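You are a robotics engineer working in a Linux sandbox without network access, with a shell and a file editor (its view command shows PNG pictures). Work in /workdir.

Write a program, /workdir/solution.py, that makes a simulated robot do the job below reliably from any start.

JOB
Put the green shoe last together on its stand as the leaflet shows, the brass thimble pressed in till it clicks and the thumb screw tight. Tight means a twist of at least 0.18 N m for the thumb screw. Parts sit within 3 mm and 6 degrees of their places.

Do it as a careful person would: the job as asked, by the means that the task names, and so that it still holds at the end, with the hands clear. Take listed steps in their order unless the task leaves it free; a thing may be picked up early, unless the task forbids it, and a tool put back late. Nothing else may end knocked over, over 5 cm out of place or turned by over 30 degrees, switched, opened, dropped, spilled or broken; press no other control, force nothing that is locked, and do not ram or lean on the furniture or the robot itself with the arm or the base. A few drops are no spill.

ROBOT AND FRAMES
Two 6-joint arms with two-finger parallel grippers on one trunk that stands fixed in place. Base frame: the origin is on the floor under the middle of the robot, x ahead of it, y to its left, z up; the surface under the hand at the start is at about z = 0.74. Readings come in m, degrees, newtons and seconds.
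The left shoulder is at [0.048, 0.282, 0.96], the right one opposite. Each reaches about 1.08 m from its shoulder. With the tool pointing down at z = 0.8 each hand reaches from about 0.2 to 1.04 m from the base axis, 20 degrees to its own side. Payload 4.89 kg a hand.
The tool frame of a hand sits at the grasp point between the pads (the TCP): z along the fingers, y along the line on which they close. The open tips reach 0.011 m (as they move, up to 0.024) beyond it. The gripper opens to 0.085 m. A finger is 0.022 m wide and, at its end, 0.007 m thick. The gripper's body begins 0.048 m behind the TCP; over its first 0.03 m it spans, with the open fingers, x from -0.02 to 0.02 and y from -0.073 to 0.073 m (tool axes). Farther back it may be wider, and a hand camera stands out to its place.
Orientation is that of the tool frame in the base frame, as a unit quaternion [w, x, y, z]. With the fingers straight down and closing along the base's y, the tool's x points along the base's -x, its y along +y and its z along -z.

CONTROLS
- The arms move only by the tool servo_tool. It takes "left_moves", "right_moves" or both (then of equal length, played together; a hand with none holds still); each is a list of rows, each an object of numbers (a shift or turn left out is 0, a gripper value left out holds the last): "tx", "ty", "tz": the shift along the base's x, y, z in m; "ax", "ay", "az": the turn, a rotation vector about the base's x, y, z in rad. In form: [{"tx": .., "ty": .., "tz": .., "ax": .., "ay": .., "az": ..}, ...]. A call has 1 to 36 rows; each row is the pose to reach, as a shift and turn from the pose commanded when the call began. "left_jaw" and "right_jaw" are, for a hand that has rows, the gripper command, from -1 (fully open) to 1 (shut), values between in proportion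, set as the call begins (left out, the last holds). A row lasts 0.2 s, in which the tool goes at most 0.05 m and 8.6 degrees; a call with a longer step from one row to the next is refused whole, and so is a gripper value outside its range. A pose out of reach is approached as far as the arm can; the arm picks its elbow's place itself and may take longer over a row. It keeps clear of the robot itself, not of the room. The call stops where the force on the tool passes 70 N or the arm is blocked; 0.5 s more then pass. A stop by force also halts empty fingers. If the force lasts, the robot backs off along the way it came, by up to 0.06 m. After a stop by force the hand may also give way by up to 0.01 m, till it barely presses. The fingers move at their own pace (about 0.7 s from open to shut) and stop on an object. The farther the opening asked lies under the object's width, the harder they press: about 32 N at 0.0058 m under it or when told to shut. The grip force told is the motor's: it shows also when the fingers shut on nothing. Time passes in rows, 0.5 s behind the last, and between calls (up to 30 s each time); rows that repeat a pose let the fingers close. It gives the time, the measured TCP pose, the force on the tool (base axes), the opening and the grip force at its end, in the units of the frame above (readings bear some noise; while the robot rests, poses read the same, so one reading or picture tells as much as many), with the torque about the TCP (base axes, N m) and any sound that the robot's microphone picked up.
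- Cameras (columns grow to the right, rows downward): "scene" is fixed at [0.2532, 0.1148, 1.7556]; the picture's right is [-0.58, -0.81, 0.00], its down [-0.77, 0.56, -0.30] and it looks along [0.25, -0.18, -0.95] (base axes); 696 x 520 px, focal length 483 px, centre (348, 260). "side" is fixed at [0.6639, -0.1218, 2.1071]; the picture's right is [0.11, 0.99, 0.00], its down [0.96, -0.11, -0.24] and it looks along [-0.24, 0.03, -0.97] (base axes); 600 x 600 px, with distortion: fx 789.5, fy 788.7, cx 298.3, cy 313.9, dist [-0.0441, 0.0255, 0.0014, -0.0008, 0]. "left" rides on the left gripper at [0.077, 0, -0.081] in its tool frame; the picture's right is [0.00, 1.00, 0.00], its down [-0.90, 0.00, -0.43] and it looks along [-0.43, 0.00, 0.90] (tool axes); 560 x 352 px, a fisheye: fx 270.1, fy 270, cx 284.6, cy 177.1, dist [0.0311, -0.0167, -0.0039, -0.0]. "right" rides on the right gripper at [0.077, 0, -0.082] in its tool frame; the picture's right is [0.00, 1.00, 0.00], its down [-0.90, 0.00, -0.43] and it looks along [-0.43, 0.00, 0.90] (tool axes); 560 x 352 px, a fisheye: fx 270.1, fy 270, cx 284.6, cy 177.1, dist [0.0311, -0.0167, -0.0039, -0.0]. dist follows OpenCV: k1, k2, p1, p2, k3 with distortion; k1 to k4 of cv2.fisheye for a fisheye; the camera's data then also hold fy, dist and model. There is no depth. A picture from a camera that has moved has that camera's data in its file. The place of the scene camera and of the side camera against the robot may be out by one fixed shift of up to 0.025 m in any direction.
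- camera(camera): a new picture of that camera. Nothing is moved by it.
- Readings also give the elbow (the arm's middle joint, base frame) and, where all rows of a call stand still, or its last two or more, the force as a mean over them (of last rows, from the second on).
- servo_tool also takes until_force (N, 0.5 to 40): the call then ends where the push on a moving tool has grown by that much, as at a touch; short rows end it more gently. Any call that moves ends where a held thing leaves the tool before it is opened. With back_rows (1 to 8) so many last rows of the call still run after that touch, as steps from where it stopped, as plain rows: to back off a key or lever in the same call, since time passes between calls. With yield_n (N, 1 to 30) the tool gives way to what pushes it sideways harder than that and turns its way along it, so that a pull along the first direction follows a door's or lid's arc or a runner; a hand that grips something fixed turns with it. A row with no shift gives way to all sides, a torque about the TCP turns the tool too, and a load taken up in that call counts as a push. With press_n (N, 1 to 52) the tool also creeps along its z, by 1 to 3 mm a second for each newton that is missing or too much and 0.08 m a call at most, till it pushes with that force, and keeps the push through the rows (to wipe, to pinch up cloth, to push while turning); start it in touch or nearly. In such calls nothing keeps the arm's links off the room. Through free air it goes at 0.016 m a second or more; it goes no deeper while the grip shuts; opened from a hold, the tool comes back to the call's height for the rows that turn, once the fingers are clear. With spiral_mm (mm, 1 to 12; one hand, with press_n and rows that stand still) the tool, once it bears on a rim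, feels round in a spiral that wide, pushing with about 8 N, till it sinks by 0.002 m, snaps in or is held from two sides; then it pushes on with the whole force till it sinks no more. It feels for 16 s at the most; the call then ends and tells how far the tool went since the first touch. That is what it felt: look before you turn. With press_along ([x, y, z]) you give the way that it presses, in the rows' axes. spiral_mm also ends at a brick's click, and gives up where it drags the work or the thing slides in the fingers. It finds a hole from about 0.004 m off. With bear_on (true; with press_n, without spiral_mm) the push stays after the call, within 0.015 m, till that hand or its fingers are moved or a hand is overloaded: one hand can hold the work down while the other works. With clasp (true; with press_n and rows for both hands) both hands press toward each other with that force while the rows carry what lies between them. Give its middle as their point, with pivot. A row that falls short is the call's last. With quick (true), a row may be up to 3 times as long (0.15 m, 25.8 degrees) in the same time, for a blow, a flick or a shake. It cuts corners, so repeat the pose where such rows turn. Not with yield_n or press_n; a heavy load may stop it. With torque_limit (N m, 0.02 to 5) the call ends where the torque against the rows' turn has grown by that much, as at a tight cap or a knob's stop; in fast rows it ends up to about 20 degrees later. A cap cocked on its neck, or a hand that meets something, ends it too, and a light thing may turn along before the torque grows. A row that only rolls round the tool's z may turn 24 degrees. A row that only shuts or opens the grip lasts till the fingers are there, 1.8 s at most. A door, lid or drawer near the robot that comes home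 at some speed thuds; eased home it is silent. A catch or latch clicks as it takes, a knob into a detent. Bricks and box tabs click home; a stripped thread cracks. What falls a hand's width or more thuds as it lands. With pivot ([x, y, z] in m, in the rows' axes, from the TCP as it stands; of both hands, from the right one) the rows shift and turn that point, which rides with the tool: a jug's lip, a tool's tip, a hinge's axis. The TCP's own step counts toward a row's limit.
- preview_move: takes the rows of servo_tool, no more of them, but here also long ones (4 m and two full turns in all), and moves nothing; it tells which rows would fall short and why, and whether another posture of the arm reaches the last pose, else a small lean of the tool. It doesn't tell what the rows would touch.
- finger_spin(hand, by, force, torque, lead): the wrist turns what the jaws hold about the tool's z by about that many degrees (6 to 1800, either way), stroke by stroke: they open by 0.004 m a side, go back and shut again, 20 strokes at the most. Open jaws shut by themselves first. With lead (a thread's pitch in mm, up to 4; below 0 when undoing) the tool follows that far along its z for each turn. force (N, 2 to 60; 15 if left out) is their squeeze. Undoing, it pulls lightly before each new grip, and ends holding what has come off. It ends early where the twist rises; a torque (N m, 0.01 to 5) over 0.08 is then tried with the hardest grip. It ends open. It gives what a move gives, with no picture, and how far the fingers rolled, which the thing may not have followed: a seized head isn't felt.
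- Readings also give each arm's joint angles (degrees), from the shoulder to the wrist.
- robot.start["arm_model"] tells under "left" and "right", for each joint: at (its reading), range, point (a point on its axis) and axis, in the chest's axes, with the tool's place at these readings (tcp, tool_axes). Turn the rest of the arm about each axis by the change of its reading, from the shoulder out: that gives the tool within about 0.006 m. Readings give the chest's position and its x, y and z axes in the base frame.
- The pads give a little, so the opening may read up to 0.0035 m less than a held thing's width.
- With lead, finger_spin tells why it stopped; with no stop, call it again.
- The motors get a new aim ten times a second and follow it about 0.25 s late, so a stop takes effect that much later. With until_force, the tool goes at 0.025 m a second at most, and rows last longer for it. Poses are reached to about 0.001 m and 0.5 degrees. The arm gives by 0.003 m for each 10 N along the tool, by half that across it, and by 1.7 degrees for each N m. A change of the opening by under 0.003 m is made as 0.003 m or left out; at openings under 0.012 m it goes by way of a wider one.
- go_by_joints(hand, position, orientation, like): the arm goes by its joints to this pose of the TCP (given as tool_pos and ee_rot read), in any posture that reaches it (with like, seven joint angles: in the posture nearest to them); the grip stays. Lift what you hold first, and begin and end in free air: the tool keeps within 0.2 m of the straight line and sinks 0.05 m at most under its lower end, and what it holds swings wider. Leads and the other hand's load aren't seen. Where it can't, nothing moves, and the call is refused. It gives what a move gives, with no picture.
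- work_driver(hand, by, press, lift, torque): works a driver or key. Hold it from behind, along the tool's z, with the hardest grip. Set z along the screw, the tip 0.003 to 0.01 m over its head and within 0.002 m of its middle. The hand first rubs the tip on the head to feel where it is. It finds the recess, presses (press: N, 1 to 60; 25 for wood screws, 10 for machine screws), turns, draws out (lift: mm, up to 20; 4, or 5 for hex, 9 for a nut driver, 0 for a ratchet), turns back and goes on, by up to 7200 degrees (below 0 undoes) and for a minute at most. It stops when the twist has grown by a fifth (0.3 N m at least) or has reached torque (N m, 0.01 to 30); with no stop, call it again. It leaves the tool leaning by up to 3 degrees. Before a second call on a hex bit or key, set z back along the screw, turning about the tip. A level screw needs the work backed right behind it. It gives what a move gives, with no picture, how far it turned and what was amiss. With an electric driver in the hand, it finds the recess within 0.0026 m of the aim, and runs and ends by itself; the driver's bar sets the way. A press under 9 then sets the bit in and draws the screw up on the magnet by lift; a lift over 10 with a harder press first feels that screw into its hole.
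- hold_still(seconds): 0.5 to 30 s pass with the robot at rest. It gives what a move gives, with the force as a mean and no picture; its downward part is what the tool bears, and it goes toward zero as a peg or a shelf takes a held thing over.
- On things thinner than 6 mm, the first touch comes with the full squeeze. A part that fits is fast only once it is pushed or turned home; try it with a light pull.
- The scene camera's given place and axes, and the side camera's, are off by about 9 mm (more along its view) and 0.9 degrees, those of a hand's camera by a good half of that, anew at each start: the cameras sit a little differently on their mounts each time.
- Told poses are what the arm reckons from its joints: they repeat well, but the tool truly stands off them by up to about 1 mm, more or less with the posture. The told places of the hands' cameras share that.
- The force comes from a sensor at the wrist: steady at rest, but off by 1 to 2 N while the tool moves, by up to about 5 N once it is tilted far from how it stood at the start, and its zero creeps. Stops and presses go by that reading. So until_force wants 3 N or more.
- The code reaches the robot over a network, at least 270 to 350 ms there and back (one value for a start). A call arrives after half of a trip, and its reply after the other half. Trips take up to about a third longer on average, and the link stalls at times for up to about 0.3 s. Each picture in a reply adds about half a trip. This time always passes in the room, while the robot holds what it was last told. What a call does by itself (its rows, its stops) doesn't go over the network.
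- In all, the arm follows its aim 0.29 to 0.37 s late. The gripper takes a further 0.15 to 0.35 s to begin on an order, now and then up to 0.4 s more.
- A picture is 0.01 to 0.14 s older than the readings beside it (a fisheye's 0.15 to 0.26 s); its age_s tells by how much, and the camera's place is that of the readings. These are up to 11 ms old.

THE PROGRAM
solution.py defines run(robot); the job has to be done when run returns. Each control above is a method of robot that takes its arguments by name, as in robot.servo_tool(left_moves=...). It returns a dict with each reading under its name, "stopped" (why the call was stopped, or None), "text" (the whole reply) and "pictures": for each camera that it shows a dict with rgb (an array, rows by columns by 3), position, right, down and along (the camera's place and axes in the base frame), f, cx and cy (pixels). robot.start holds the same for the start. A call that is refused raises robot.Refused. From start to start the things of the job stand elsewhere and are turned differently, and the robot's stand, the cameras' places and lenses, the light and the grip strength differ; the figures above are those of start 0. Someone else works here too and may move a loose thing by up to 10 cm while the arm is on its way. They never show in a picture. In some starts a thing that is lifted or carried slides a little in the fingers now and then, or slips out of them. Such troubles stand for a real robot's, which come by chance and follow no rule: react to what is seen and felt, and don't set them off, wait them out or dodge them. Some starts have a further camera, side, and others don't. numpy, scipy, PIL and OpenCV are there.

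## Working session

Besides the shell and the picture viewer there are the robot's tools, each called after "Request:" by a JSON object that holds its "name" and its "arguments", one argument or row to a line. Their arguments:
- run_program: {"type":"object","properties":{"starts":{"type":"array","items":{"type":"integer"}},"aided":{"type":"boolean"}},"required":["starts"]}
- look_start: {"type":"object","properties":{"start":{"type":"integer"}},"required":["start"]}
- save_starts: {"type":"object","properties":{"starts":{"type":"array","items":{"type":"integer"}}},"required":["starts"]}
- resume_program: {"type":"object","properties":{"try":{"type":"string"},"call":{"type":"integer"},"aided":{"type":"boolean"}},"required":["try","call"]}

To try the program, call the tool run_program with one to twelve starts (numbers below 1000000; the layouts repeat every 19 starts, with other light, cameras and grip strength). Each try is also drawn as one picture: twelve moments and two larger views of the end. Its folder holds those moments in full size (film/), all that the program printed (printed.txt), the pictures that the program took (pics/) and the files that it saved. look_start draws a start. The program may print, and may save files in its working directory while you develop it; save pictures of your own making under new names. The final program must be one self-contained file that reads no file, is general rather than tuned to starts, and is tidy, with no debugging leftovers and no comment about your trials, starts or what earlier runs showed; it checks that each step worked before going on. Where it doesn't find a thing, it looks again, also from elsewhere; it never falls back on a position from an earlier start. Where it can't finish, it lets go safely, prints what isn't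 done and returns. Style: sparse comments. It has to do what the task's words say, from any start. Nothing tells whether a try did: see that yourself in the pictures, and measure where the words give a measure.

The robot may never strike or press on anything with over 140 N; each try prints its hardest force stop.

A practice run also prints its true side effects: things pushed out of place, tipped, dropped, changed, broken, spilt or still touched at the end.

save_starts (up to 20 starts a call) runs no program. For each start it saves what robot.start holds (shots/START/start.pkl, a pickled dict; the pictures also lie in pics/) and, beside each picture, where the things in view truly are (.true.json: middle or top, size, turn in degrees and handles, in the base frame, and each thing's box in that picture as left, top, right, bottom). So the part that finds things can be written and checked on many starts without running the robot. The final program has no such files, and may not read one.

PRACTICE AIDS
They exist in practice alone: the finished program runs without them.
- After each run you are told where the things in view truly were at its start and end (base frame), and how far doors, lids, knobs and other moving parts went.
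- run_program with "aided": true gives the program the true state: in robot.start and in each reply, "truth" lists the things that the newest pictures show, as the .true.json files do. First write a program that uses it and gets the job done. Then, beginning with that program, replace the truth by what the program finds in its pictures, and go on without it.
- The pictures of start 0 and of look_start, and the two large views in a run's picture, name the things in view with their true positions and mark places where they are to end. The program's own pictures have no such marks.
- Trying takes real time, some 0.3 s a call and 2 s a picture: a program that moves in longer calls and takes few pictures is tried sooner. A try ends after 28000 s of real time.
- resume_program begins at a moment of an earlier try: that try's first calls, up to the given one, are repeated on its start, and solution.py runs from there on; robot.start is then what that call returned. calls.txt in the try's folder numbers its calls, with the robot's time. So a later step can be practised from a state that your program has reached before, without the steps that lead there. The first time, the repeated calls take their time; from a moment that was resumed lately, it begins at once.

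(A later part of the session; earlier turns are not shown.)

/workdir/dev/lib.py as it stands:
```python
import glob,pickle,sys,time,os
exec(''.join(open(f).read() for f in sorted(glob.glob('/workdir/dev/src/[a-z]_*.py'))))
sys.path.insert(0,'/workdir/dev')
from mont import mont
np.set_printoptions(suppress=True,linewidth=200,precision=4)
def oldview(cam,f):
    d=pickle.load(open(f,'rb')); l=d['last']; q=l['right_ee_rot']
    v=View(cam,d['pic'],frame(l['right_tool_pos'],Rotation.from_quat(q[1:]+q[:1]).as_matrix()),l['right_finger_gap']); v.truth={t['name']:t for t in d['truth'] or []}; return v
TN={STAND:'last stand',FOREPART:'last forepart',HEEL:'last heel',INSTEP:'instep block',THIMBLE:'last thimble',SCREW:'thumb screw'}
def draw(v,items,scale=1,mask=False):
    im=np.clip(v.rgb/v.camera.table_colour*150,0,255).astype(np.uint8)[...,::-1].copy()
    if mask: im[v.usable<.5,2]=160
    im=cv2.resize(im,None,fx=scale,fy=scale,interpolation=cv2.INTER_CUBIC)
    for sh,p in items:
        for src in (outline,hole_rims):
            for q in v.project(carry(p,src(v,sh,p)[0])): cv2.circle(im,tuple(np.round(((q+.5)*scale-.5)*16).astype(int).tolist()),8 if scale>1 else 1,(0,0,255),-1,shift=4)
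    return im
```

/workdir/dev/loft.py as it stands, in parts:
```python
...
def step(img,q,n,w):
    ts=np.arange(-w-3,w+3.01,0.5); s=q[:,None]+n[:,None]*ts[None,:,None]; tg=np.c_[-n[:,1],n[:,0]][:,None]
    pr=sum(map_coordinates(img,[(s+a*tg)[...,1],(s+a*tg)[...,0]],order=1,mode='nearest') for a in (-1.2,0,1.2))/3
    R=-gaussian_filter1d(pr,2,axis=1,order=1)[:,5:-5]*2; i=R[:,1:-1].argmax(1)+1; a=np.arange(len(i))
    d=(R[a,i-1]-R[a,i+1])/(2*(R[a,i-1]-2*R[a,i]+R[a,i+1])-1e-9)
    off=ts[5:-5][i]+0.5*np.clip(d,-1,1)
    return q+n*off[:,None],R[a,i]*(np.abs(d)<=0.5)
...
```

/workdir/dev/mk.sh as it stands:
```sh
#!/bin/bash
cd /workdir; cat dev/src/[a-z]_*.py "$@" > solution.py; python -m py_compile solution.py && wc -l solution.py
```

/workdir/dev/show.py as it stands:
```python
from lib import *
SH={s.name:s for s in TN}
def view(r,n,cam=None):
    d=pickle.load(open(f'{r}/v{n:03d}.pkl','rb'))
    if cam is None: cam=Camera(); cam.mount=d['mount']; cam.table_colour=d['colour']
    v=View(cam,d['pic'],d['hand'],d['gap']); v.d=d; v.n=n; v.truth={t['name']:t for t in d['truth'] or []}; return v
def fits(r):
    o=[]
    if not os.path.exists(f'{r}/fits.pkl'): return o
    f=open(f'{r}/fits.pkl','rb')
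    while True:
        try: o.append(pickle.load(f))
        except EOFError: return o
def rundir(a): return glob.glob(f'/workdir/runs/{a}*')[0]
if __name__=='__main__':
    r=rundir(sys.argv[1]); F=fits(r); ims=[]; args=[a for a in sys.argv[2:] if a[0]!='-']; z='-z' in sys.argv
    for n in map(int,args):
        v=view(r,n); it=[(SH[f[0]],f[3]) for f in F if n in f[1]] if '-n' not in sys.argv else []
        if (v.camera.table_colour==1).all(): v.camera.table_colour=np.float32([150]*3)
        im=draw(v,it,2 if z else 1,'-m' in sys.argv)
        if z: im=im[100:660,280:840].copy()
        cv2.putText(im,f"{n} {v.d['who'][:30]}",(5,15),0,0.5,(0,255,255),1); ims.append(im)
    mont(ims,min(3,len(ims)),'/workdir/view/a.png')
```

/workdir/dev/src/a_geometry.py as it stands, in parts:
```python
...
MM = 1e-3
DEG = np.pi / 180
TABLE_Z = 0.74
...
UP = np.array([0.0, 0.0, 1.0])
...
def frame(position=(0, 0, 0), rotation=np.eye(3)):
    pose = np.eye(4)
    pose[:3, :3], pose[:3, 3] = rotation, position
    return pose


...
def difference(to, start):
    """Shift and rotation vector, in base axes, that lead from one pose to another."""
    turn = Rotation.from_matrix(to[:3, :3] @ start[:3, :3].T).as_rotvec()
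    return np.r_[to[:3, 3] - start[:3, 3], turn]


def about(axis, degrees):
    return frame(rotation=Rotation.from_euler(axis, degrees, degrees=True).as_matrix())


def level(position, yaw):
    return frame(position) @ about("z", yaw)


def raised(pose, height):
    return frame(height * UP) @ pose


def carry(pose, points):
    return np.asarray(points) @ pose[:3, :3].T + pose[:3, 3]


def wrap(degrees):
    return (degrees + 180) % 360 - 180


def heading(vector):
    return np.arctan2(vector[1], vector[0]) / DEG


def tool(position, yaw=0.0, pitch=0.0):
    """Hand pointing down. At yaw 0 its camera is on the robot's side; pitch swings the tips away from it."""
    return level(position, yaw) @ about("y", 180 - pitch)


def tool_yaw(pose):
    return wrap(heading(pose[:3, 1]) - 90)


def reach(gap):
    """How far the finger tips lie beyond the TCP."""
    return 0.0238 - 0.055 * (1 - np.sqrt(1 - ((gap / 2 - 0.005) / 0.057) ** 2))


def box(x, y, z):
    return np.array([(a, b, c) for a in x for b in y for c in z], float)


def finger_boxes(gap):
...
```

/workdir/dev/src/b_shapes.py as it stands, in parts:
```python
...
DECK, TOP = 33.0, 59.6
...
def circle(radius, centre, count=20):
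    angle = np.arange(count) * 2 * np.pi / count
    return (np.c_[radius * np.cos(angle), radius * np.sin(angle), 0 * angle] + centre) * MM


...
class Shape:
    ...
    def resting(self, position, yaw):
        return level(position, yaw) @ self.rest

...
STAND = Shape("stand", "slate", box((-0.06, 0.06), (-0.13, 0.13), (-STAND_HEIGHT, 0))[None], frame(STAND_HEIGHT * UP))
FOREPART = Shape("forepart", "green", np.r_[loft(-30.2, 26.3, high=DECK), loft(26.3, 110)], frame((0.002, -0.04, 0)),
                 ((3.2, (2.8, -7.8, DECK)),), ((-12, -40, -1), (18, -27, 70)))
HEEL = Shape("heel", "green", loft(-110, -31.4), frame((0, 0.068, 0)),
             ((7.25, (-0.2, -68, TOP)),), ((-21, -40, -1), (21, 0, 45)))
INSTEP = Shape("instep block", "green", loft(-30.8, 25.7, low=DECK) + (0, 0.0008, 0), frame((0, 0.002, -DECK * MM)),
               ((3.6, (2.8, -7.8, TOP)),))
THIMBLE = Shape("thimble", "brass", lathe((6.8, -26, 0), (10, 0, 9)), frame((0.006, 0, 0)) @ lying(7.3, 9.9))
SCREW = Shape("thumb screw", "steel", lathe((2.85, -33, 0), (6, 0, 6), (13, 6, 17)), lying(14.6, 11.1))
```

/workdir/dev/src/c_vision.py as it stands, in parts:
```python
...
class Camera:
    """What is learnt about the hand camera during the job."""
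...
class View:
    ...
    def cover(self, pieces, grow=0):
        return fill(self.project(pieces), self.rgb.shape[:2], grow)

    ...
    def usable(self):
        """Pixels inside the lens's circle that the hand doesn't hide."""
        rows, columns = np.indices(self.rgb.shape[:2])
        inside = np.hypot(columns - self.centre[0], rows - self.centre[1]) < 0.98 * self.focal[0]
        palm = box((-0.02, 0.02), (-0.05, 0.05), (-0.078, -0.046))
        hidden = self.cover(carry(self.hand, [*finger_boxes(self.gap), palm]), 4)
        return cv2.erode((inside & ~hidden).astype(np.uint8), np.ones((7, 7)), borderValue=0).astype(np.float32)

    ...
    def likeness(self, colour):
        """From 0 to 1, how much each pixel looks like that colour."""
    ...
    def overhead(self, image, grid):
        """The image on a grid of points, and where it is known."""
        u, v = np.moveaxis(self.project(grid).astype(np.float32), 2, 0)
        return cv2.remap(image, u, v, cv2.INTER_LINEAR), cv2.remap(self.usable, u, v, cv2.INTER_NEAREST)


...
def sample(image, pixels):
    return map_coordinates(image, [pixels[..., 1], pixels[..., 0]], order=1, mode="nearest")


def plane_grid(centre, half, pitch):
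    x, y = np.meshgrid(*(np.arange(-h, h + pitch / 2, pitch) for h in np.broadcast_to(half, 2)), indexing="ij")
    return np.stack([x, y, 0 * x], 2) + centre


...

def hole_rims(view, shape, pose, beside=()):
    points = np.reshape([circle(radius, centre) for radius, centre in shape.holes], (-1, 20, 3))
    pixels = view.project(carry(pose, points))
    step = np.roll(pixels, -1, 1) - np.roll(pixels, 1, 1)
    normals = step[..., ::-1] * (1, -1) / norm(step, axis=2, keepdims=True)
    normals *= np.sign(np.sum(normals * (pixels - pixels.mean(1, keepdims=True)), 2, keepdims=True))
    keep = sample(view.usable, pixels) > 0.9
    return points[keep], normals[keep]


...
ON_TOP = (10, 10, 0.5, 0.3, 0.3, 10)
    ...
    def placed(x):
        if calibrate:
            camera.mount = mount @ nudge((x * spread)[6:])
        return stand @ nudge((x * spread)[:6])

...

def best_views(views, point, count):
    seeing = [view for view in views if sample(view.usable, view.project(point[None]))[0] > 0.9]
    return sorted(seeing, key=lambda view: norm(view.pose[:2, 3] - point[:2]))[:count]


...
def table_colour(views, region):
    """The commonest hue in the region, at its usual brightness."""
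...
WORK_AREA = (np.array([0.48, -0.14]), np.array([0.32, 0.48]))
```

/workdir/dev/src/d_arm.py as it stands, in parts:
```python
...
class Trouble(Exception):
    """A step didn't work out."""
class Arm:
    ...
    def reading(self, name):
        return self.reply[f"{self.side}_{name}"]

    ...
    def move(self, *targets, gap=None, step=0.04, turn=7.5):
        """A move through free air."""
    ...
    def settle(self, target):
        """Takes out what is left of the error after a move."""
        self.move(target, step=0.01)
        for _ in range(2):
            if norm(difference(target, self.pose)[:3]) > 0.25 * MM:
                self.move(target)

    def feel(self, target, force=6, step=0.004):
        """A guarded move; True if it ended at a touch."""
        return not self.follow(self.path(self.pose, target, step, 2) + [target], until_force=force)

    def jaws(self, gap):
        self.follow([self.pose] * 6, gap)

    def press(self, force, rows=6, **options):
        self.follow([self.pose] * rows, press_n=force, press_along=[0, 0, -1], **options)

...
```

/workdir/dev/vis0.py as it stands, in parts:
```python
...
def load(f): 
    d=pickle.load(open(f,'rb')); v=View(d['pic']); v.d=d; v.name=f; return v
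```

View /workdir/view/b.png

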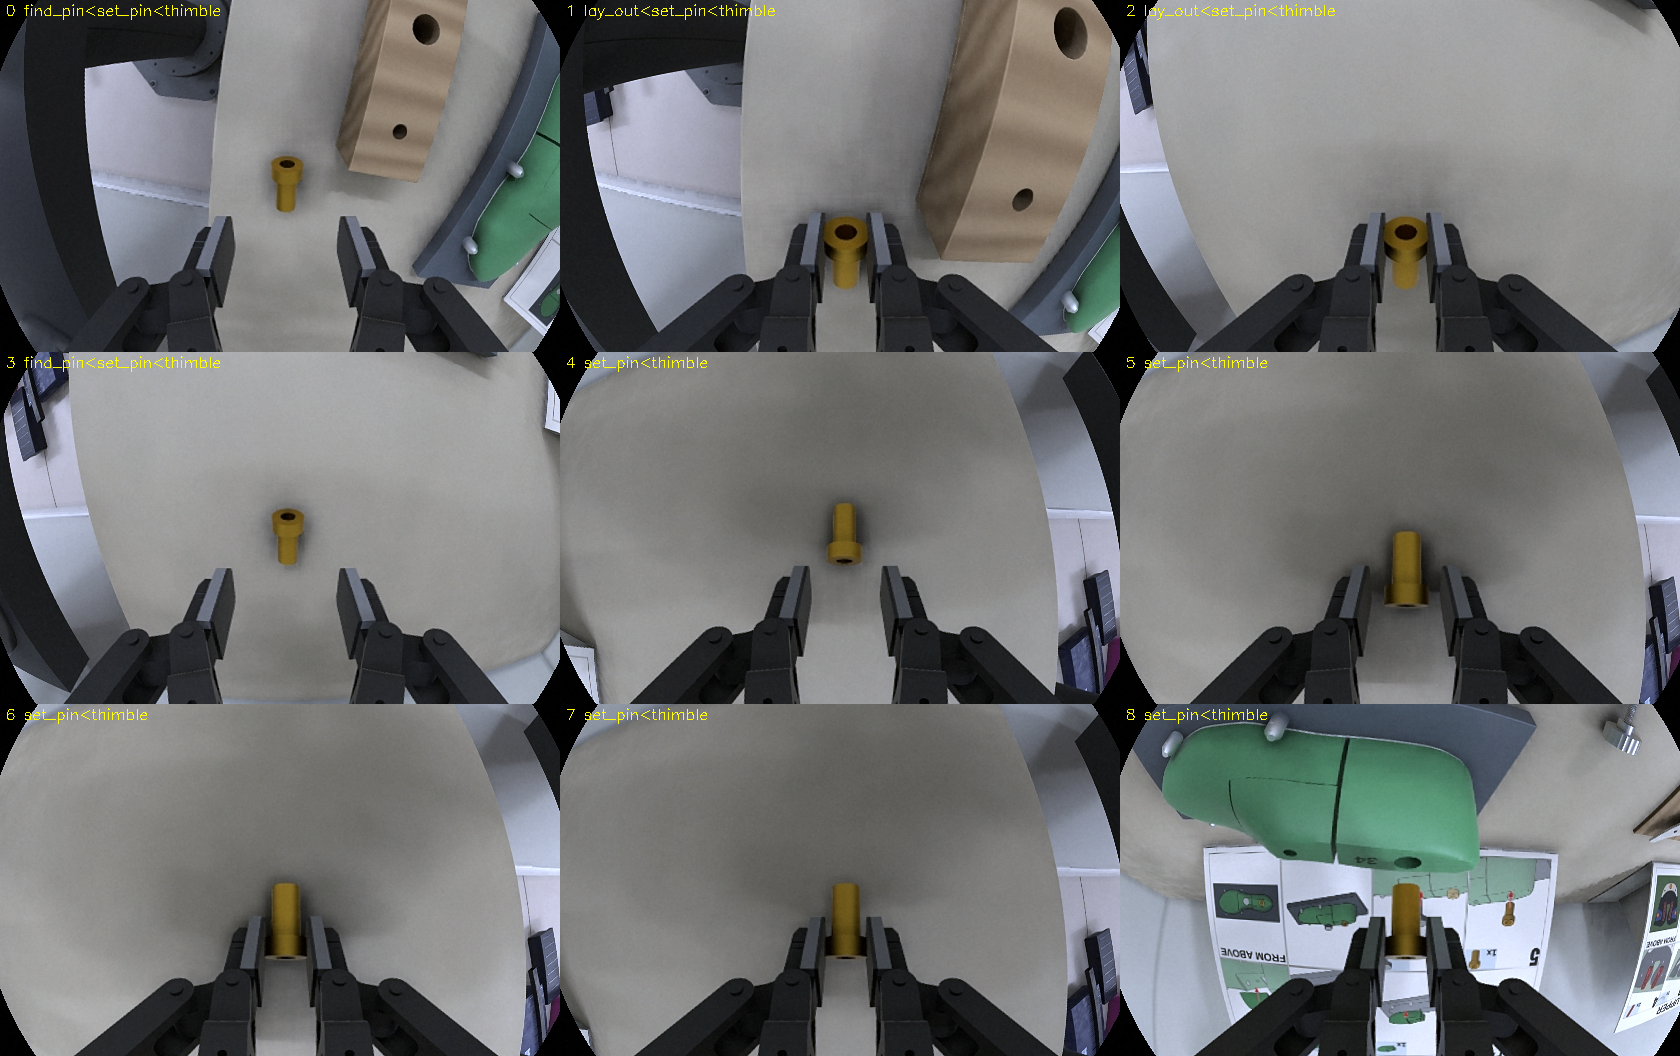

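View /workdir/view/a.png

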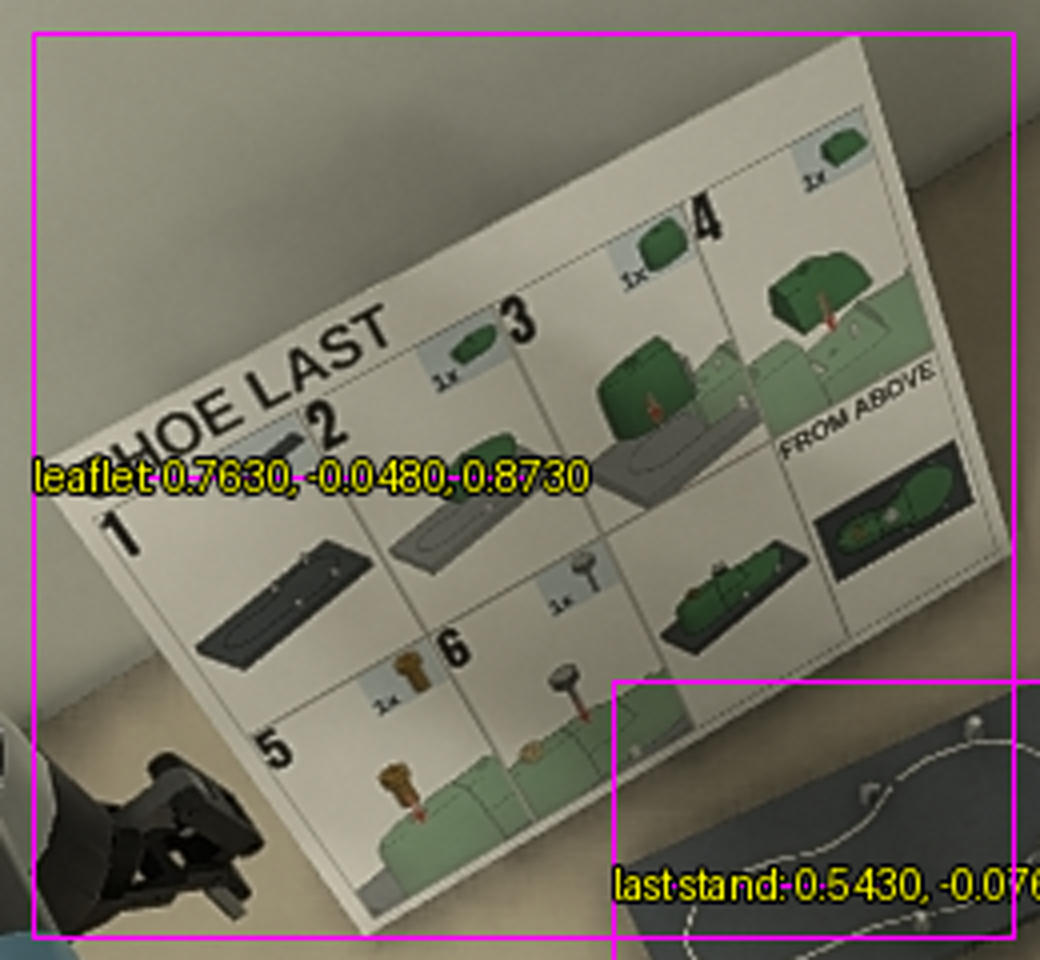

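```bash
cd /workdir/dev; python show.py 009 13 20 26 15 22 28 -m; cp ../view/a.png ../view/b.png; python - <<'E'
import json,glob
for s in range(19):
    d={}
    for f in glob.glob(f'/workdir/shots/{s}/pics/*.true.json'):
        for t in json.load(open(f))['things']: d.setdefault(t['name'],t)
    print(s,*[f"{n.split()[-1][:5]}({d[n]['centre'][0]:.2f},{d[n]['centre'][1]:.2f},t{d[n]['tilt']})" if n in d else n+'?' for n in ('last stand','last forepart','last heel','instep block','last thimble','thumb screw','parts block')])
E
```

```text
0 stand(0.54,-0.08,t0) forep(0.39,-0.32,t0) heel(0.38,0.09,t0) block(0.34,0.19,t0) thimb(0.33,-0.13,t82) screw(0.48,0.12,t75) block(0.38,-0.04,t0)
1 stand(0.47,-0.09,t0) forep(0.39,-0.36,t0) heel(0.29,0.11,t0) block(0.50,0.12,t0) thimb(0.38,0.07,t82) screw(0.26,-0.06,t76) block(0.33,-0.09,t0)
2 stand(0.47,-0.05,t0) forep(0.40,-0.28,t0) heel(0.31,0.10,t0) block(0.49,0.15,t0) thimb(0.24,-0.02,t82) screw(0.29,-0.18,t75) block(0.33,-0.04,t0)
3 stand(0.56,-0.12,t0) forep(0.63,-0.39,t0) heel(0.44,-0.01,t0) block(0.67,0.09,t0) thimb(0.47,-0.08,t82) screw(0.68,0.01,t76) block(0.43,-0.14,t0)
4 stand(0.50,-0.04,t0) forep(0.47,-0.36,t0) heel(0.38,0.10,t0) block(0.60,0.18,t0) thimb(0.63,0.02,t82) screw(0.29,0.12,t76) block(0.38,-0.04,t0)
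5 stand(0.56,-0.07,t0) forep(0.51,-0.31,t0) heel(0.37,0.13,t0) block(0.37,-0.14,t0) thimb(0.48,0.11,t82) screw(0.32,0.01,t75) block(0.38,-0.04,t0)
6 stand(0.54,-0.03,t0) forep(0.42,-0.30,t0) heel(0.39,0.17,t0) block(0.69,0.19,t0) thimb(0.39,-0.17,t82) screw(0.39,-0.20,t75) parts block?
7 stand(0.51,-0.01,t0) forep(0.47,-0.30,t0) heel(0.30,0.17,t0) block(0.52,0.19,t0) thimb(0.33,0.02,t82) screw(0.27,-0.20,t75) parts block?
8 stand(0.54,-0.05,t0) forep(0.46,-0.37,t0) heel(0.41,0.10,t0) block(0.54,0.17,t0) thimb(0.51,-0.24,t82) screw(0.44,-0.02,t75) block(0.38,-0.04,t0)
9 stand(0.57,-0.15,t0) forep(0.44,-0.43,t0) heel(0.37,0.07,t0) block(0.53,0.07,t0) thimb(0.41,-0.05,t82) screw(0.30,-0.03,t76) block(0.38,-0.14,t0)
10 stand(0.48,-0.05,t0) forep(0.34,-0.29,t0) heel(0.35,0.14,t0) block(0.48,0.18,t0) thimb(0.38,0.25,t95) screw(0.25,0.06,t75) block(0.33,-0.04,t0)
11 stand(0.47,-0.09,t0) forep(0.45,-0.35,t0) heel(0.34,0.09,t0) block(0.49,0.10,t0) thimb(0.30,0.01,t82) screw(0.28,-0.18,t75) parts block?
12 stand(0.50,-0.11,t0) forep(0.38,-0.43,t0) heel(0.35,0.01,t0) block(0.50,0.09,t0) thimb(0.41,0.11,t82) screw(0.53,-0.32,t75) parts block?
13 stand(0.55,-0.09,t0) forep(0.40,-0.37,t0) heel(0.35,0.11,t0) block(0.50,0.11,t0) thimb(0.42,-0.14,t82) screw(0.43,0.02,t75) block(0.38,-0.04,t0)
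14 stand(0.53,-0.06,t0) forep(0.46,-0.32,t0) heel(0.37,0.12,t0) block(0.52,0.13,t0) thimb(0.32,-0.19,t82) screw(0.64,0.15,t75) block(0.38,-0.04,t0)
15 stand(0.53,-0.06,t0) forep(0.43,-0.30,t0) heel(0.42,0.16,t0) block(0.52,0.17,t0) thimb(0.40,-0.15,t82) screw(0.35,0.09,t75) block(0.38,-0.04,t0)
16 stand(0.45,-0.10,t0) forep(0.47,-0.47,t0) heel(0.31,-0.01,t0) block(0.58,0.01,t0) thimb(0.41,0.06,t82) screw(0.56,-0.15,t75) block(0.33,-0.19,t0)
17 stand(0.53,-0.09,t0) forep(0.45,-0.34,t0) heel(0.36,0.04,t0) block(0.56,0.10,t0) thimb(0.30,-0.18,t82) screw(0.64,-0.01,t75) block(0.38,-0.09,t0)
18 stand(0.56,-0.13,t0) forep(0.38,-0.34,t0) heel(0.37,0.03,t0) block(0.48,0.06,t0) thimb(0.50,0.13,t82) screw(0.56,-0.49,t76) block(0.38,-0.14,t0)
```

View /workdir/view/b.png

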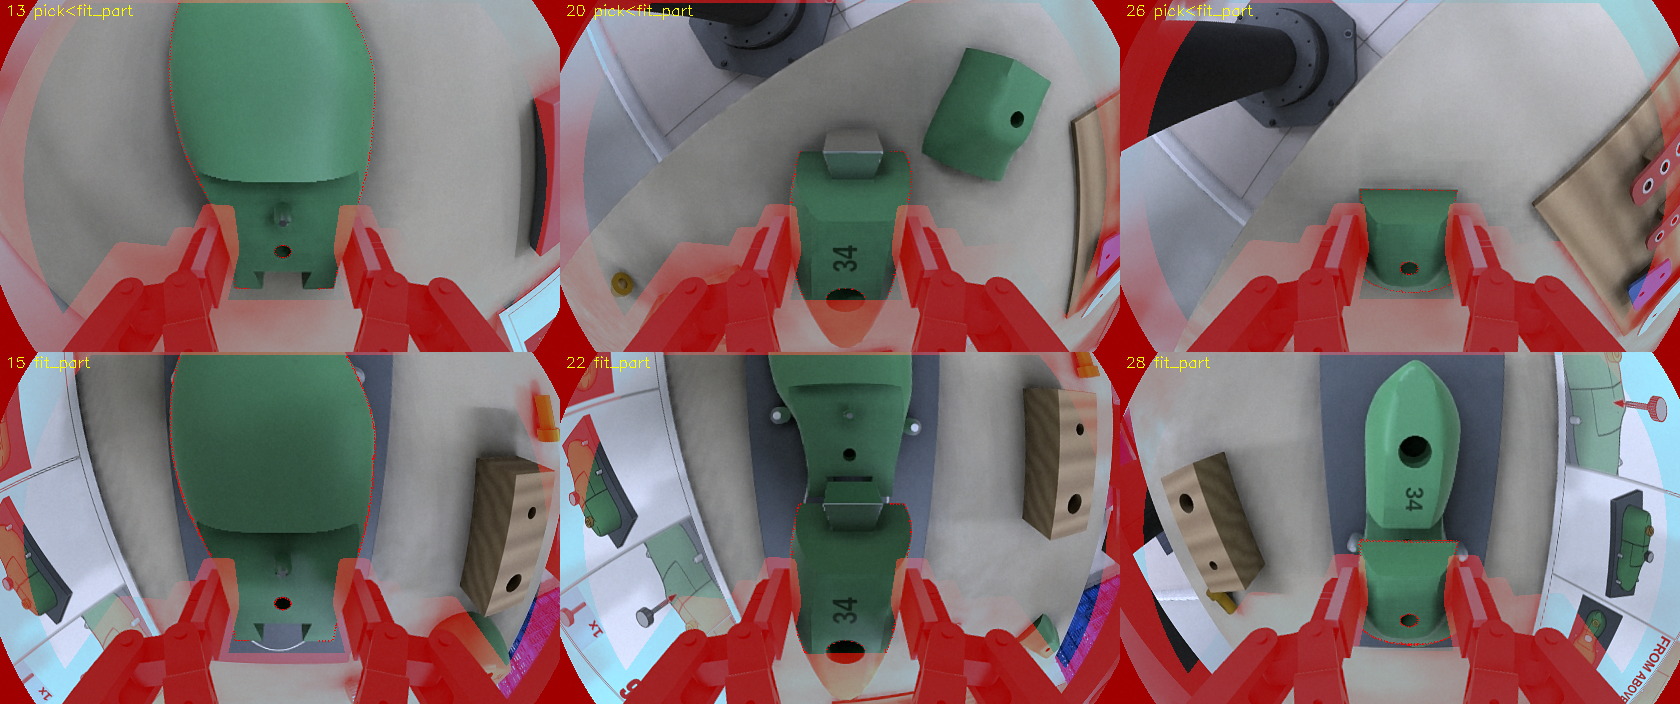

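```bash
cd /workdir/dev; python - <<'E'
import re
p='src/c_vision.py'; s=open(p).read()
s=s.replace("palm = box((-0.02, 0.02), (-0.05, 0.05), (-0.078, -0.046))","palm = box((-0.02, 0.016), (-0.025, 0.025), (-0.078, -0.052))")
s=s.replace("hidden = self.cover(carry(self.hand, [*finger_boxes(self.gap), palm]), 4)","hidden = self.cover(carry(self.hand, [*finger_boxes(self.gap), palm]), 2)")
s=s.replace('''def hole_rims(view, shape, pose, beside=()):
    points = np.reshape([circle(radius, centre) for radius, centre in shape.holes], (-1, 20, 3))
''','''def hole_rims(view, shape, pose, beside=()):
    plugged = any(other is PLUGS.get(shape) for other, _ in beside)
    points = np.reshape([circle(radius, centre) for radius, centre in shape.holes if not plugged], (-1, 20, 3))
''')
s=s.replace('''def best_views(''','''def room_map(views, region, pitch, without=None):
    """A function that tells how far points lie from the nearest thing on the table, but for the one left out."""
    grid = plane_grid(np.r_[region[0], TABLE_Z], region[1], pitch)
    bare = 0
    for view in views:
        like = view.likeness("table")
        if without:
            like[view.cover(carry(without[1], without[0].pieces), 4)] = 1
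        bare = np.maximum(bare, np.prod(view.overhead(like, grid), 0))
    room = pitch * cv2.distanceTransform(cv2.medianBlur(np.uint8(bare > 0.5), 3), cv2.DIST_L2, 5)
    return lambda points: sample(room, (points - grid[0, 0])[..., 1::-1] / pitch)


def best_views(''')
open(p,'w').write(s)
p='src/b_shapes.py'; s=open(p).read()
s+='PLUGS = {FOREPART: INSTEP, HEEL: THIMBLE, INSTEP: SCREW}\n'
open(p,'w').write(s)
E
cat > src/e_job.py <<'E'


# ---------------------------------------------------------------- the job

# Where the finger tips go on each green part (mm), its width there, and how far it slides home.
GRIPS = {FOREPART: ((4.0, -14, 12), 0.0555, 0.016), HEEL: ((0, -64, 22), 0.054, 0.034),
         INSTEP: ((3.8, -9, 35.5), 0.046, 0.028)}
# The part that takes each pin, the middle and the width of its head, its shaft's length and how deep the hand puts it.
PINS = {THIMBLE: (HEEL, 0.0045, 0.020, 0.026, 0.014), SCREW: (INSTEP, 0.0115, 0.026, 0.033, 0.029)}
SURVEY = [(0.62, -0.38), (0.62, -0.12), (0.62, 0.12), (0.40, 0.12), (0.40, -0.12), (0.40, -0.38)]
IN_HAND = (4, 0.7, 4, 1.5, 8, 1.5)
CLEAR_Z = 0.865
TWIST = 0.26
ATTEMPTS = 6


def facing(yaw):
    """Of the two hand yaws that close along one line, the one that keeps the camera off the leaflet."""
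    return (yaw + 90) % 180 - 90


class Job:
    def __init__(self, robot):
        self.robot, self.arm, self.camera = robot, Arm(robot, "right"), Camera()
        self.overview, self.stand, self.placed = [], None, {}
        self.load = self.grip = None
        self.clicked = False

    # ------------------------------------------------------------ getting about and looking

    def look(self):
        picture = self.robot.camera(camera="right")["pictures"]["right"]
        return View(self.camera, picture, self.arm.pose, self.arm.gap)

    def travel(self, target, height=CLEAR_Z, gap=None):
        """Up, across and down. Sideways only on the robot's side of the stand's middle, clear of the leaflet."""
        start, corners = self.arm.pose, []
        if norm(difference(target, start)[:2]) > 0.03 or norm(difference(target, start)[3:]) > 30 * DEG:
            lane = self.stand[0, 3] - 0.02
            for pose, limit in ((start, np.inf), (start, lane), (target, lane), (target, np.inf)):
                corners.append(frame((min(pose[0, 3], limit), pose[1, 3], max(pose[2, 3], height)), pose[:3, :3]))
        self.arm.move(*corners, target, gap=gap)

    def rise(self, height=CLEAR_Z):
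        self.arm.move(raised(self.arm.pose, max(height - self.arm.pose[2, 3], 0)), step=0.015)

    def make_room(self):
        left = Arm(self.robot, "left")
        for arm in (left, self.arm):
            x, y, z = arm.pose[:3, 3]
            arm.move(tool((x - 0.04, y, max(z, 1.06))), gap=0.085)
        left.move(tool((0.4, 0.55, 1.06)))

    def survey(self):
        self.overview = []
        for x, y in SURVEY:
            if self.arm.pose[2, 3] < 1.03:
                self.travel(tool((0.40, -0.38, 1.045), 0, -10), gap=0.085)
            self.arm.move(tool((x, y, 1.045), 0, -10))
            self.overview.append(self.look())

    def aim(self, point, distance, yaw, pitch):
        """Hand pose that puts the camera at that distance from the point, looking at it."""
        hand = tool((0, 0, 0), yaw, pitch)
        return frame(point - carry(hand, (0.077 - 0.43 * distance, 0, -0.082 + 0.903 * distance))) @ hand

    def calibrate(self):
        """Finds the stand and corrects the camera's mount on its white line."""
        if not self.overview:
            self.make_room()
            self.survey()
        self.camera.table_colour = table_colour(self.overview, (WORK_AREA[0], (0.18, 0.35)))
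        for _, guess in search(STAND, self.overview, WORK_AREA)[:2]:
            self.stand, views = guess, []
            for yaw, pitch in ((0, 0), (-80, -15), (-80, 15), (0, -20), (80, 15), (80, -15)):
                self.arm.move(self.aim(guess[:3, 3], 0.25, yaw, pitch))
                views.append(self.look())
            turns = [fit_white_line(views[:1], guess @ about("z", turn)) for turn in (0, 180)]
            self.stand, share = fit_white_line(views, max(turns, key=lambda t: t[1])[0], calibrate=True)
            if share > 0.7:
                return
            self.camera.mount = np.eye(4)
        raise Trouble("the stand wasn't found")

    def beside(self, shape):
        return [(other, pose) for other, pose in self.placed.items() if other is not shape]

    def inspect(self):
        """Measures the green parts on the stand, looking along the last from both ends."""
        views, along = [], facing(STAND.yaw(self.stand))
        for yaw in sorted((along - 90, along + 90), key=lambda yaw: abs(yaw - tool_yaw(self.arm.pose))):
            self.travel(self.aim(carry(self.stand, (0, 0, 0.03)), 0.21, yaw, 0), 0.89, gap=0.085)
            views.append(self.look())
        fit(STAND, views, self.stand, ON_TOP, beside=self.beside(STAND))
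        for part in GRIPS:
            if part in self.placed and not (part is INSTEP and SCREW in self.placed):
                pose, share = fit(part, views, self.placed[part], (3, 3, 1, 0.3, 0.3, 3), beside=self.beside(part))
                if share < 0.5:
                    raise Trouble(f"the {part.name} isn't in its place")
                self.placed[part] = pose

    # ------------------------------------------------------------ taking up and putting down

    def hover(self, shape, pose):
        return tool((*shape.spot(pose)[:2], 0.845), facing(shape.yaw(pose) + (0 if shape in PINS else 90)))

    def find(self, shape, guess=None):
        """Goes over each likely place until a close look shows the shape right under the hand."""
        guesses = [guess] if guess is not None else [pose for _, pose in search(shape, self.overview, WORK_AREA)]
        for guess in guesses[:4]:
            for _ in range(3):
                self.travel(self.hover(shape, guess), gap=0.075)
                view = self.look()
                pose, sure = locate(shape, [view], shape.spot(guess), 0.05 if shape is SCREW else 0.12)
                if sure < (0.33 if shape is SCREW else 0.5 if shape is THIMBLE else 0.65):
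                    break
                if norm(shape.spot(pose) - shape.spot(guess)) < 0.015:
                    return pose, view
                guess = pose
        raise Trouble(f"the {shape.name} wasn't found")

    def close_on(self, shape, hand, width):
        if self.arm.feel(hand, 6):
            raise Trouble(f"something is in the way to the {shape.name}")
        self.arm.jaws(0)
        if abs(self.arm.gap - width) > 0.005:
            self.arm.jaws(width + 0.012)
            raise Trouble(f"the fingers missed the {shape.name}")

    def check_load(self):
        if self.arm.gap < 0.008:
            shape, self.load = self.load, None
            raise Trouble(f"the {shape.name} slipped out of the fingers")

    def lift(self, shape, pose):
        self.load, self.grip = shape, inv(self.arm.pose) @ pose
        self.arm.move(raised(self.arm.pose, 0.015), step=0.005)
        self.check_load()

    def let_go(self):
        self.arm.jaws(min(self.arm.gap + 0.013, 0.085))
        self.load = None
        self.rise()

    def free_lane(self):
        """Frame on the table with bare top along its x, for a pin and the slanting hand behind it."""
        room = room_map(self.overview, WORK_AREA, 0.004)

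        def worth(place):
            x, y, yaw = place
            least = room(carry(level((x, y, 0), yaw), np.outer(np.linspace(-0.01, 0.09, 6), (1, 0, 0)))).min()
            return min(least, 0.07) - 0.05 * np.hypot(x - 0.44, y + 0.35) - 1e-4 * abs(yaw - 90)

        x, y, yaw = max(((x, y, yaw) for x in np.arange(0.36, self.stand[0, 3], 0.02) for y in np.arange(-0.39, 0.2, 0.02)
                         for yaw in (70, 90, 110)), key=worth)
        return level((x, y, TABLE_Z), yaw)

    def put_down(self):
        shape, lane = self.load, self.free_lane()
        targets = [lane @ shape.rest] if shape in PINS else [lane @ shape.resting((0.04, 0, 0), yaw) for yaw in (-90, 90)]
        target = min(targets, key=lambda pose: abs(tool_yaw(pose @ inv(self.grip))))
        hand = target @ inv(self.grip)
        self.travel(raised(hand, 0.025))
        self.look()
        self.check_load()
        self.arm.feel(raised(hand, -0.002), 4, 0.002)
        self.let_go()
        return target

    # ------------------------------------------------------------ the green parts

    def grasp_pose(self, shape, pose, higher=0.0):
        point, width, _ = GRIPS[shape]
        return tool(carry(pose, np.array(point) * MM) + (reach(width) + higher) * UP, facing(shape.yaw(pose) + 90))

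    def watch_load(self):
        """Keeps track of a part that slides in the fingers."""
        view = self.look()
        axes, pose = view.hand[:3, :3], view.hand @ self.grip
        _, still = fit(self.load, [view], pose, (0.2, 0.3, 0.2, 0.3, 0.3, 0.3), axes, (3, 2))
        moved, share = max((fit(self.load, [view], pose, IN_HAND, axes, windows) for windows in ((5, 3, 2, 2), (14, 8, 5, 3, 2, 2))),
                           key=lambda f: f[1])
        if still < (0.6 if self.load is INSTEP else 0.85) * share:
            self.grip = inv(view.hand) @ moved
        self.check_load()

    def fit_part(self, shape):
        if shape not in self.placed:
            pose, _ = self.find(shape)
            hand, (_, width, way) = self.grasp_pose(shape, pose), GRIPS[shape]
            self.arm.move(raised(hand, self.arm.pose[2, 3] - hand[2, 3]), gap=width + 0.018)
            self.close_on(shape, hand, width)
            self.lift(shape, fit(shape, [self.look()], pose, (2, 2, 0.1, 0.2, 0.2, 3))[0])
            self.watch_load()

            target = self.placed.get(FOREPART, self.stand)
            target = level((*target[:2, 3], self.stand[2, 3] + 0.0008), heading(target[:3, 0]))
            self.travel(raised(target @ inv(self.grip), way + 0.008), 0.86)
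            self.watch_load()
            seat = target @ inv(self.grip)
            self.arm.settle(raised(seat, way + 0.001))
            self.arm.feel(raised(seat, -0.004), 9, 0.002)
            if self.arm.pose[2, 3] > seat[2, 3] + 0.002:
                self.look()
                self.arm.press(10, spiral_mm=3)
            self.check_load()
            self.look()
            if abs(self.arm.pose[2, 3] - seat[2, 3]) > 0.0025:
                raise Trouble(f"the {shape.name} didn't go home")
            self.let_go()
            self.placed[shape] = target
        self.inspect()

    def misfit(self, shape):
        """How far the ends of a part lie off their places."""
        ends = shape.pieces[[0, -1]].mean(1)
        return norm((carry(self.placed[shape], ends) - carry(self.stand, ends))[:, :2], axis=1).max()

    def centre_last(self):
        for _ in range(4):
            self.inspect()
            astray = [shape for shape in (FOREPART, HEEL) if self.misfit(shape) > 0.0015]
            if not astray:
                return
            shape = max(astray, key=self.misfit)
            higher = 0.009 if shape is FOREPART else 0.003
            hand, home = (self.grasp_pose(shape, pose, higher) for pose in (self.placed[shape], self.stand))
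            home = tool((*home[:2, 3], hand[2, 3]), tool_yaw(hand) + wrap(shape.yaw(self.stand) - shape.yaw(self.placed[shape])))
            self.travel(raised(hand, 0.07), gap=0.072)
            self.close_on(shape, hand, GRIPS[shape][1] - 0.002)
            self.arm.feel(home, 12, 0.001)
            self.let_go()
            self.placed[shape] = self.stand.copy()
        self.inspect()
        if max(self.misfit(FOREPART), self.misfit(HEEL)) > 0.0028:
            raise Trouble("the last lies off the white line")

    # ------------------------------------------------------------ thimble and screw

    def pin_grasp(self, shape, pose, views):
        """The upright grasp with most room for the fingers: hand pose, opening, width, and how the pin ends up."""
        _, head, width, length, _ = PINS[shape]
        spot, yaw = shape.spot(pose), shape.yaw(pose)
        room = room_map(views, (spot[:2], 0.08), 0.0015, (shape, pose))
        corners = carry(pose, shape.pieces.reshape(-1, 3))
        options = []
        for turn in (0, -20, 20, -40, 40, 90):
            for shift in (0, -0.007, 0.007):
                site = level(carry(pose, (head if turn != 90 else -0.008) * UP), yaw + turn) @ frame((shift, 0, 0))
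                local = carry(inv(site), corners)
                across = local[np.abs(local[:, 0]) < 0.016, 1]
                site, span = site @ frame((0, (across.max() + across.min()) / 2, 0)), np.ptp(across)
                sole = plane_grid((0, span / 2 + 0.012, 0), (0.011, 0.008), 0.002).reshape(-1, 3)
                least = room(carry(site, np.r_[sole, -sole])).min() + 0.3 * room(carry(site, np.r_[sole, -sole])).mean()
                held = span if turn == 90 else width
                hand = tool((*site[:2, 3], TABLE_Z + 0.002 + reach(held)), facing(yaw + turn))
                ends = shape.resting(spot, yaw if turn == 90 else yaw + turn)
                options.append((min(least, 0.008) - 2e-5 * abs(turn) - 0.1 * abs(shift), hand, span + 0.01, held, ends))
        return max(options, key=lambda option: option[0])[1:]

    def lies_handy(self, shape, pose):
        """Whether the hand has room to take the pin at a slant from behind its head."""
        x, y, _ = shape.spot(pose)
        lane = carry(level((x, y, 0), shape.yaw(pose)), np.outer(np.linspace(0, 0.09, 6), (1, 0, 0)))
        return (abs(shape.yaw(pose) - 90) < 35 and 0.33 < x < self.stand[0, 3] + 0.01 and -0.42 < y < 0.2
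                and room_map(self.overview, WORK_AREA, 0.004, (shape, pose))(lane).min() > 0.045)

    def take_pin(self, shape):
        """Lays the pin out on bare table if need be, and takes it so that the hand can stand it up."""
        _, head, width, _, _ = PINS[shape]
        pose, view = self.find(shape)
        for _ in range(2):
            if self.lies_handy(shape, pose):
                break
            hand, gap, held, pose = self.pin_grasp(shape, pose, [view, *best_views(self.overview, shape.spot(pose), 3)])
            self.arm.move(raised(hand, self.arm.pose[2, 3] - hand[2, 3]), gap=gap)
            self.close_on(shape, hand, held)
            self.look()
            self.lift(shape, pose)
            pose, view = self.find(shape, self.put_down())
        else:
            if abs(shape.yaw(pose) - 90) > 45:
                raise Trouble(f"the {shape.name} doesn't lie handy")
        slant = tool((0, 0, 0), shape.yaw(pose), -40)
        hand = frame(carry(pose, head * UP) - carry(slant, (-0.0045 if shape is THIMBLE else -0.002, 0, reach(width) - 0.0055))) @ slant
        self.travel(raised(hand @ frame((0, 0, -0.03)), 0.02), 0.85, gap=width + 0.014)
        self.arm.move(hand @ frame((0, 0, -0.02)))
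        self.close_on(shape, hand, width)
        self.look()
        self.lift(shape, pose)
        self.grip[1, 3] = 0

    def mouth(self, shape):
        part = PINS[shape][0]
        x, y, _ = carry(self.placed[part], np.array(part.holes[0][1]) * MM)
        return np.array([x, y, self.stand[2, 3] + TOP * MM + 0.0008])

    def set_pin(self, shape):
        self.take_pin(shape)
        _, _, _, length, depth = PINS[shape]
        slant = tool((0, 0, 0), 0, -np.arctan2(self.grip[0, 2], -self.grip[2, 2]) / DEG)
        entry = frame(self.mouth(shape) + length * UP - carry(slant, self.grip[:3, 3])) @ slant
        self.travel(raised(entry, 0.012), 0.9)
        self.look()
        self.check_load()
        self.arm.settle(raised(entry, 0.002))
        self.arm.feel(raised(entry, -depth), 4, 0.002)
        if self.arm.pose[2, 3] > entry[2, 3] - 0.006:
            self.look()
            self.arm.press(8, spiral_mm=4)
        self.look()
        self.check_load()
        if self.arm.pose[2, 3] > entry[2, 3] - 0.006:
            raise Trouble(f"the {shape.name} didn't find its hole")
        self.arm.jaws(self.arm.gap + 0.014)
        self.load, self.placed[shape] = None, frame(self.mouth(shape)) @ self.stand @ frame(-carry(inv(self.stand), (0, 0, 0)) * 0)
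        self.placed[shape] = frame(self.mouth(shape))
        self.rise(0.9)

    def head_height(self, shape):
        """Feels for the pin's head with shut fingers and stays on it."""
        mouth = self.mouth(shape)
        self.travel(tool(mouth + 0.065 * UP), gap=0)
        if not self.arm.feel(tool(mouth + (0.004 + reach(0)) * UP), 4, 0.002):
            self.placed.pop(shape)
            raise Trouble(f"the {shape.name} isn't in its hole")
        return self.arm.pose[2, 3] - reach(0) - mouth[2]

    def press_thimble(self):
        if THIMBLE not in self.placed:
            self.survey()
            self.set_pin(THIMBLE)
        self.head_height(THIMBLE)
        for force in (12, 20, 28, 36, 44):
            self.arm.press(force, 8)
            if any(sound in self.arm.reply["text"].partition("heard")[2] for sound in ("snap", "click")):
                self.clicked = True
                break
        height = self.arm.pose[2, 3] - reach(0) - self.mouth(THIMBLE)[2]
        self.rise(0.89)
        if not self.clicked and height > 0.0086:
            raise Trouble("the thimble didn't click")
        self.inspect()

    def tighten_screw(self):
        if SCREW not in self.placed:
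            self.set_pin(SCREW)
        mouth, height = self.mouth(SCREW), self.head_height(SCREW)
        self.arm.move(tool(mouth + 0.06 * UP), gap=0.04)
        self.close_on(SCREW, tool(mouth + (height - 0.011 + reach(0.026)) * UP), 0.026)
        for _ in range(6):
            self.arm.reply = self.robot.finger_spin(hand="right", by=1200, lead=1, torque=TWIST)
            if "rose to the torque" in self.arm.reply["text"]:
                break
        else:
            raise Trouble("the thumb screw doesn't get tight")
        self.rise(0.89)
        height = self.head_height(SCREW)
        self.rise(0.89)
        if height > 0.018:
            raise Trouble("the thumb screw is jammed")

    # ------------------------------------------------------------ the whole

    def recover(self):
        self.rise()
        if self.load and self.arm.gap > 0.008:
            self.put_down()
        self.load = None
        self.survey()

    def attempt(self, step, *parts):
        for number in range(ATTEMPTS):
            try:
                if number:
                    self.recover()
                step(*parts)
                return True
            except (Trouble, self.robot.Refused) as trouble:
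                print(f"Trouble: {trouble}")
        return False

    def withdraw(self):
        self.rise()
        if self.load:
            self.put_down()
        if self.arm.pose[2, 3] < 1.0:
            self.travel(tool((0.40, -0.3, 1.0)), gap=0.085)


def run(robot):
    job = Job(robot)
    steps = {"stand found": (job.calibrate,),
             "forepart on the stand": (job.fit_part, FOREPART),
             "heel slid in": (job.fit_part, HEEL),
             "instep block set on": (job.fit_part, INSTEP),
             "thimble pressed in": (job.press_thimble,),
             "thumb screw tight": (job.tighten_screw,),
             "last centred on the stand": (job.centre_last,)}
    while steps and job.attempt(*next(iter(steps.values()))):
        del steps[next(iter(steps))]
    try:
        job.withdraw()
    except (Trouble, robot.Refused) as trouble:
        print(f"Trouble: {trouble}")
    print("Not done: " + ", ".join(steps) if steps else "The last is put together.")
E
sed -i '/self.load, self.placed\[shape\] = None, frame(self.mouth(shape)) @ self.stand/d; s/^        self.placed\[shape\] = frame(self.mouth(shape))/        self.load, self.placed[shape] = None, frame(self.mouth(shape))/' src/e_job.py
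cat > hooks.py <<'E'


# ---- development hooks
import pickle, sys, time
np.set_printoptions(suppress=True, linewidth=200, precision=2)
TN={STAND:'last stand',FOREPART:'last forepart',HEEL:'last heel',INSTEP:'instep block',THIMBLE:'last thimble',SCREW:'thumb screw'}
_LOG=open('log.txt','w',buffering=1); _print=print
def log(*a): _print(*a,file=_LOG)
def print(*a): log('>>>',*a); _print(*a)
def six(a,b): return (difference(a,b)/np.repeat([MM,DEG],3)).round(1)
def who(n=2):
    f=sys._getframe(n); o=[]
    while f and len(o)<2:
        if 'self' in f.f_locals and isinstance(f.f_locals['self'],Job) and f.f_code.co_name[0]!='<': o.append(f.f_code.co_name)
        f=f.f_back
    return '<'.join(o)
_N=[0]; _J=[None]
def _look(self):
    _J[0]=self
    r=self.robot.camera(camera="right"); picture=r["pictures"]["right"]
    v=View(self.camera, picture, self.arm.pose, self.arm.gap); v.n=_N[0]; _N[0]+=1
    pickle.dump(dict(pic=picture,hand=v.hand,gap=v.gap,mount=self.camera.mount,colour=self.camera.table_colour,truth=r.get('truth'),who=who(),stand=self.stand,placed={k.name:p for k,p in self.placed.items()},load=self.load and self.load.name,grip=self.grip,overview=[o.n for o in self.overview if hasattr(o,'n')]),open(f'v{v.n:03d}.pkl','wb'))
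    x=''
    if self.load and r.get('truth'):
        for t in r['truth']:
            if t['name']==TN[self.load]: x=f"true in hand {(carry(inv(v.hand),t['centre'])*1e3).round(1)} tilt {t['tilt']} yaw-hand {wrap(t['yaw']-tool_yaw(v.hand)):.0f}"
    if not who().startswith(('survey','calib')): log(f'  look {v.n} {who()} {x}')
    return v
Job.look=_look
def _notes(l): return [x[:200] for x in l['text'].split('\n') if not x.startswith(('left_','right_','chest','clock','right joints','left joints')) and 'as much as was asked' not in x]
_follow=Arm.follow
def follow(self,poses,gap=None,**o):
    r=_follow(self,poses,gap,**o); l=self.reply; t=_notes(l)
    if (o and (not r or 'press_n' in o)) or t or not r or (gap==0 and len(poses)==6): log(f"  {l['clock']:.0f}s {who()} {list(o.values())[:1]}{' spiral' if 'spiral_mm' in o else ''} ok={r} off={six(self.pose,poses[-1])[:3]} z={self.pose[2,3]:.4f} F={self.reading('ft_force')} gap={self.gap}",*t, l['stopped'][:90] if not r and not o else '')
    return r
Arm.follow=follow
_fit=fit
def fit(shape,views,pose,spread,*a,**k):
    p,q=_fit(shape,views,pose,spread,*a,**k)
    if sys._getframe(1).f_code.co_name not in ('locate','<listcomp>'):
        c=frame(shape.pieces.mean((0,1))); S=_J[0].stand; w=who()
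        log(f'  fit {shape.name} {w} share={q:.2f} change={six(inv(pose@c)@p@c,np.eye(4))}', f'on stand={six(inv(S)@p@c,c)}' if w.startswith('insp') else '')
        pickle.dump((shape.name,[v.n for v in views],pose,p,q),open('fits.pkl','ab'))
    return p,q
_locate=locate
def locate(shape,views,centre,radius,*a,**k):
    p,q=_locate(shape,views,centre,radius,*a,**k); log(f'  locate {shape.name} sure={q:.2f} at {(shape.spot(p)*1e3).round(1)} yaw {shape.yaw(p):.1f} moved {norm(shape.spot(p)-centre)*1e3:.0f}')
    pickle.dump((shape.name,[v.n for v in views],p,p,q),open('fits.pkl','ab')); return p,q
_search=search
def search(shape,views,region,*a,**k):
    f=_search(shape,views,region,*a,**k); log(f'  search {shape.name}',[(round(float(s),2),(shape.spot(p)[:2]*1e3).round().tolist()) for s,p in f[:4]]); return f
_fwl=fit_white_line
def fit_white_line(views,stand,*a,**k):
    p,q=_fwl(views,stand,*a,**k); log(f'  line share={q:.2f} at {(p[:3,3]*1e3).round(1)} yaw {STAND.yaw(p):.1f} mount {six(views[0].camera.mount,np.eye(4))}'); return p,q
def _wrap(name):
    f=getattr(Job,name)
    def g(self,*a,**k):
        r=f(self,*a,**k); log(f'  {name} ->',np.round(r,4) if name!='pin_grasp' else (tool_yaw(r[0]).round(),np.round(r[1:3],4))); return r
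    setattr(Job,name,g)
for _n in ('head_height','lies_handy','pin_grasp'): _wrap(_n)
class _Robot:
    def __init__(s,r): s.r=r
    def __getattr__(s,n): return getattr(s.r,n)
    def finger_spin(s,**k):
        l=s.r.finger_spin(**k); log(f"  {l['clock']:.0f}s spin",l['right_tool_pos'],*_notes(l)); return l
_run=run
def run(robot): _run(_Robot(robot))
def restore(robot, run, n):
    job=Job(_Robot(robot)); _J[0]=job; import glob; run=glob.glob(f'/workdir/runs/{run}*')[0]; L=lambda k: pickle.load(open(f'{run}/v{k:03d}.pkl','rb')); d=L(n); SH={s.name:s for s in TN}
    job.camera.mount=d['mount']; job.camera.table_colour=d['colour']; job.stand=d['stand']; job.placed={SH[s]:p for s,p in d['placed'].items()}
    job.load=SH.get(d['load']); job.grip=d['grip']
    job.overview=[View(job.camera,e['pic'],e['hand'],e['gap']) for e in map(L,d['overview'])]; return job
E
./mk.sh dev/hooks.py
```

```text
1071 solution.py
```

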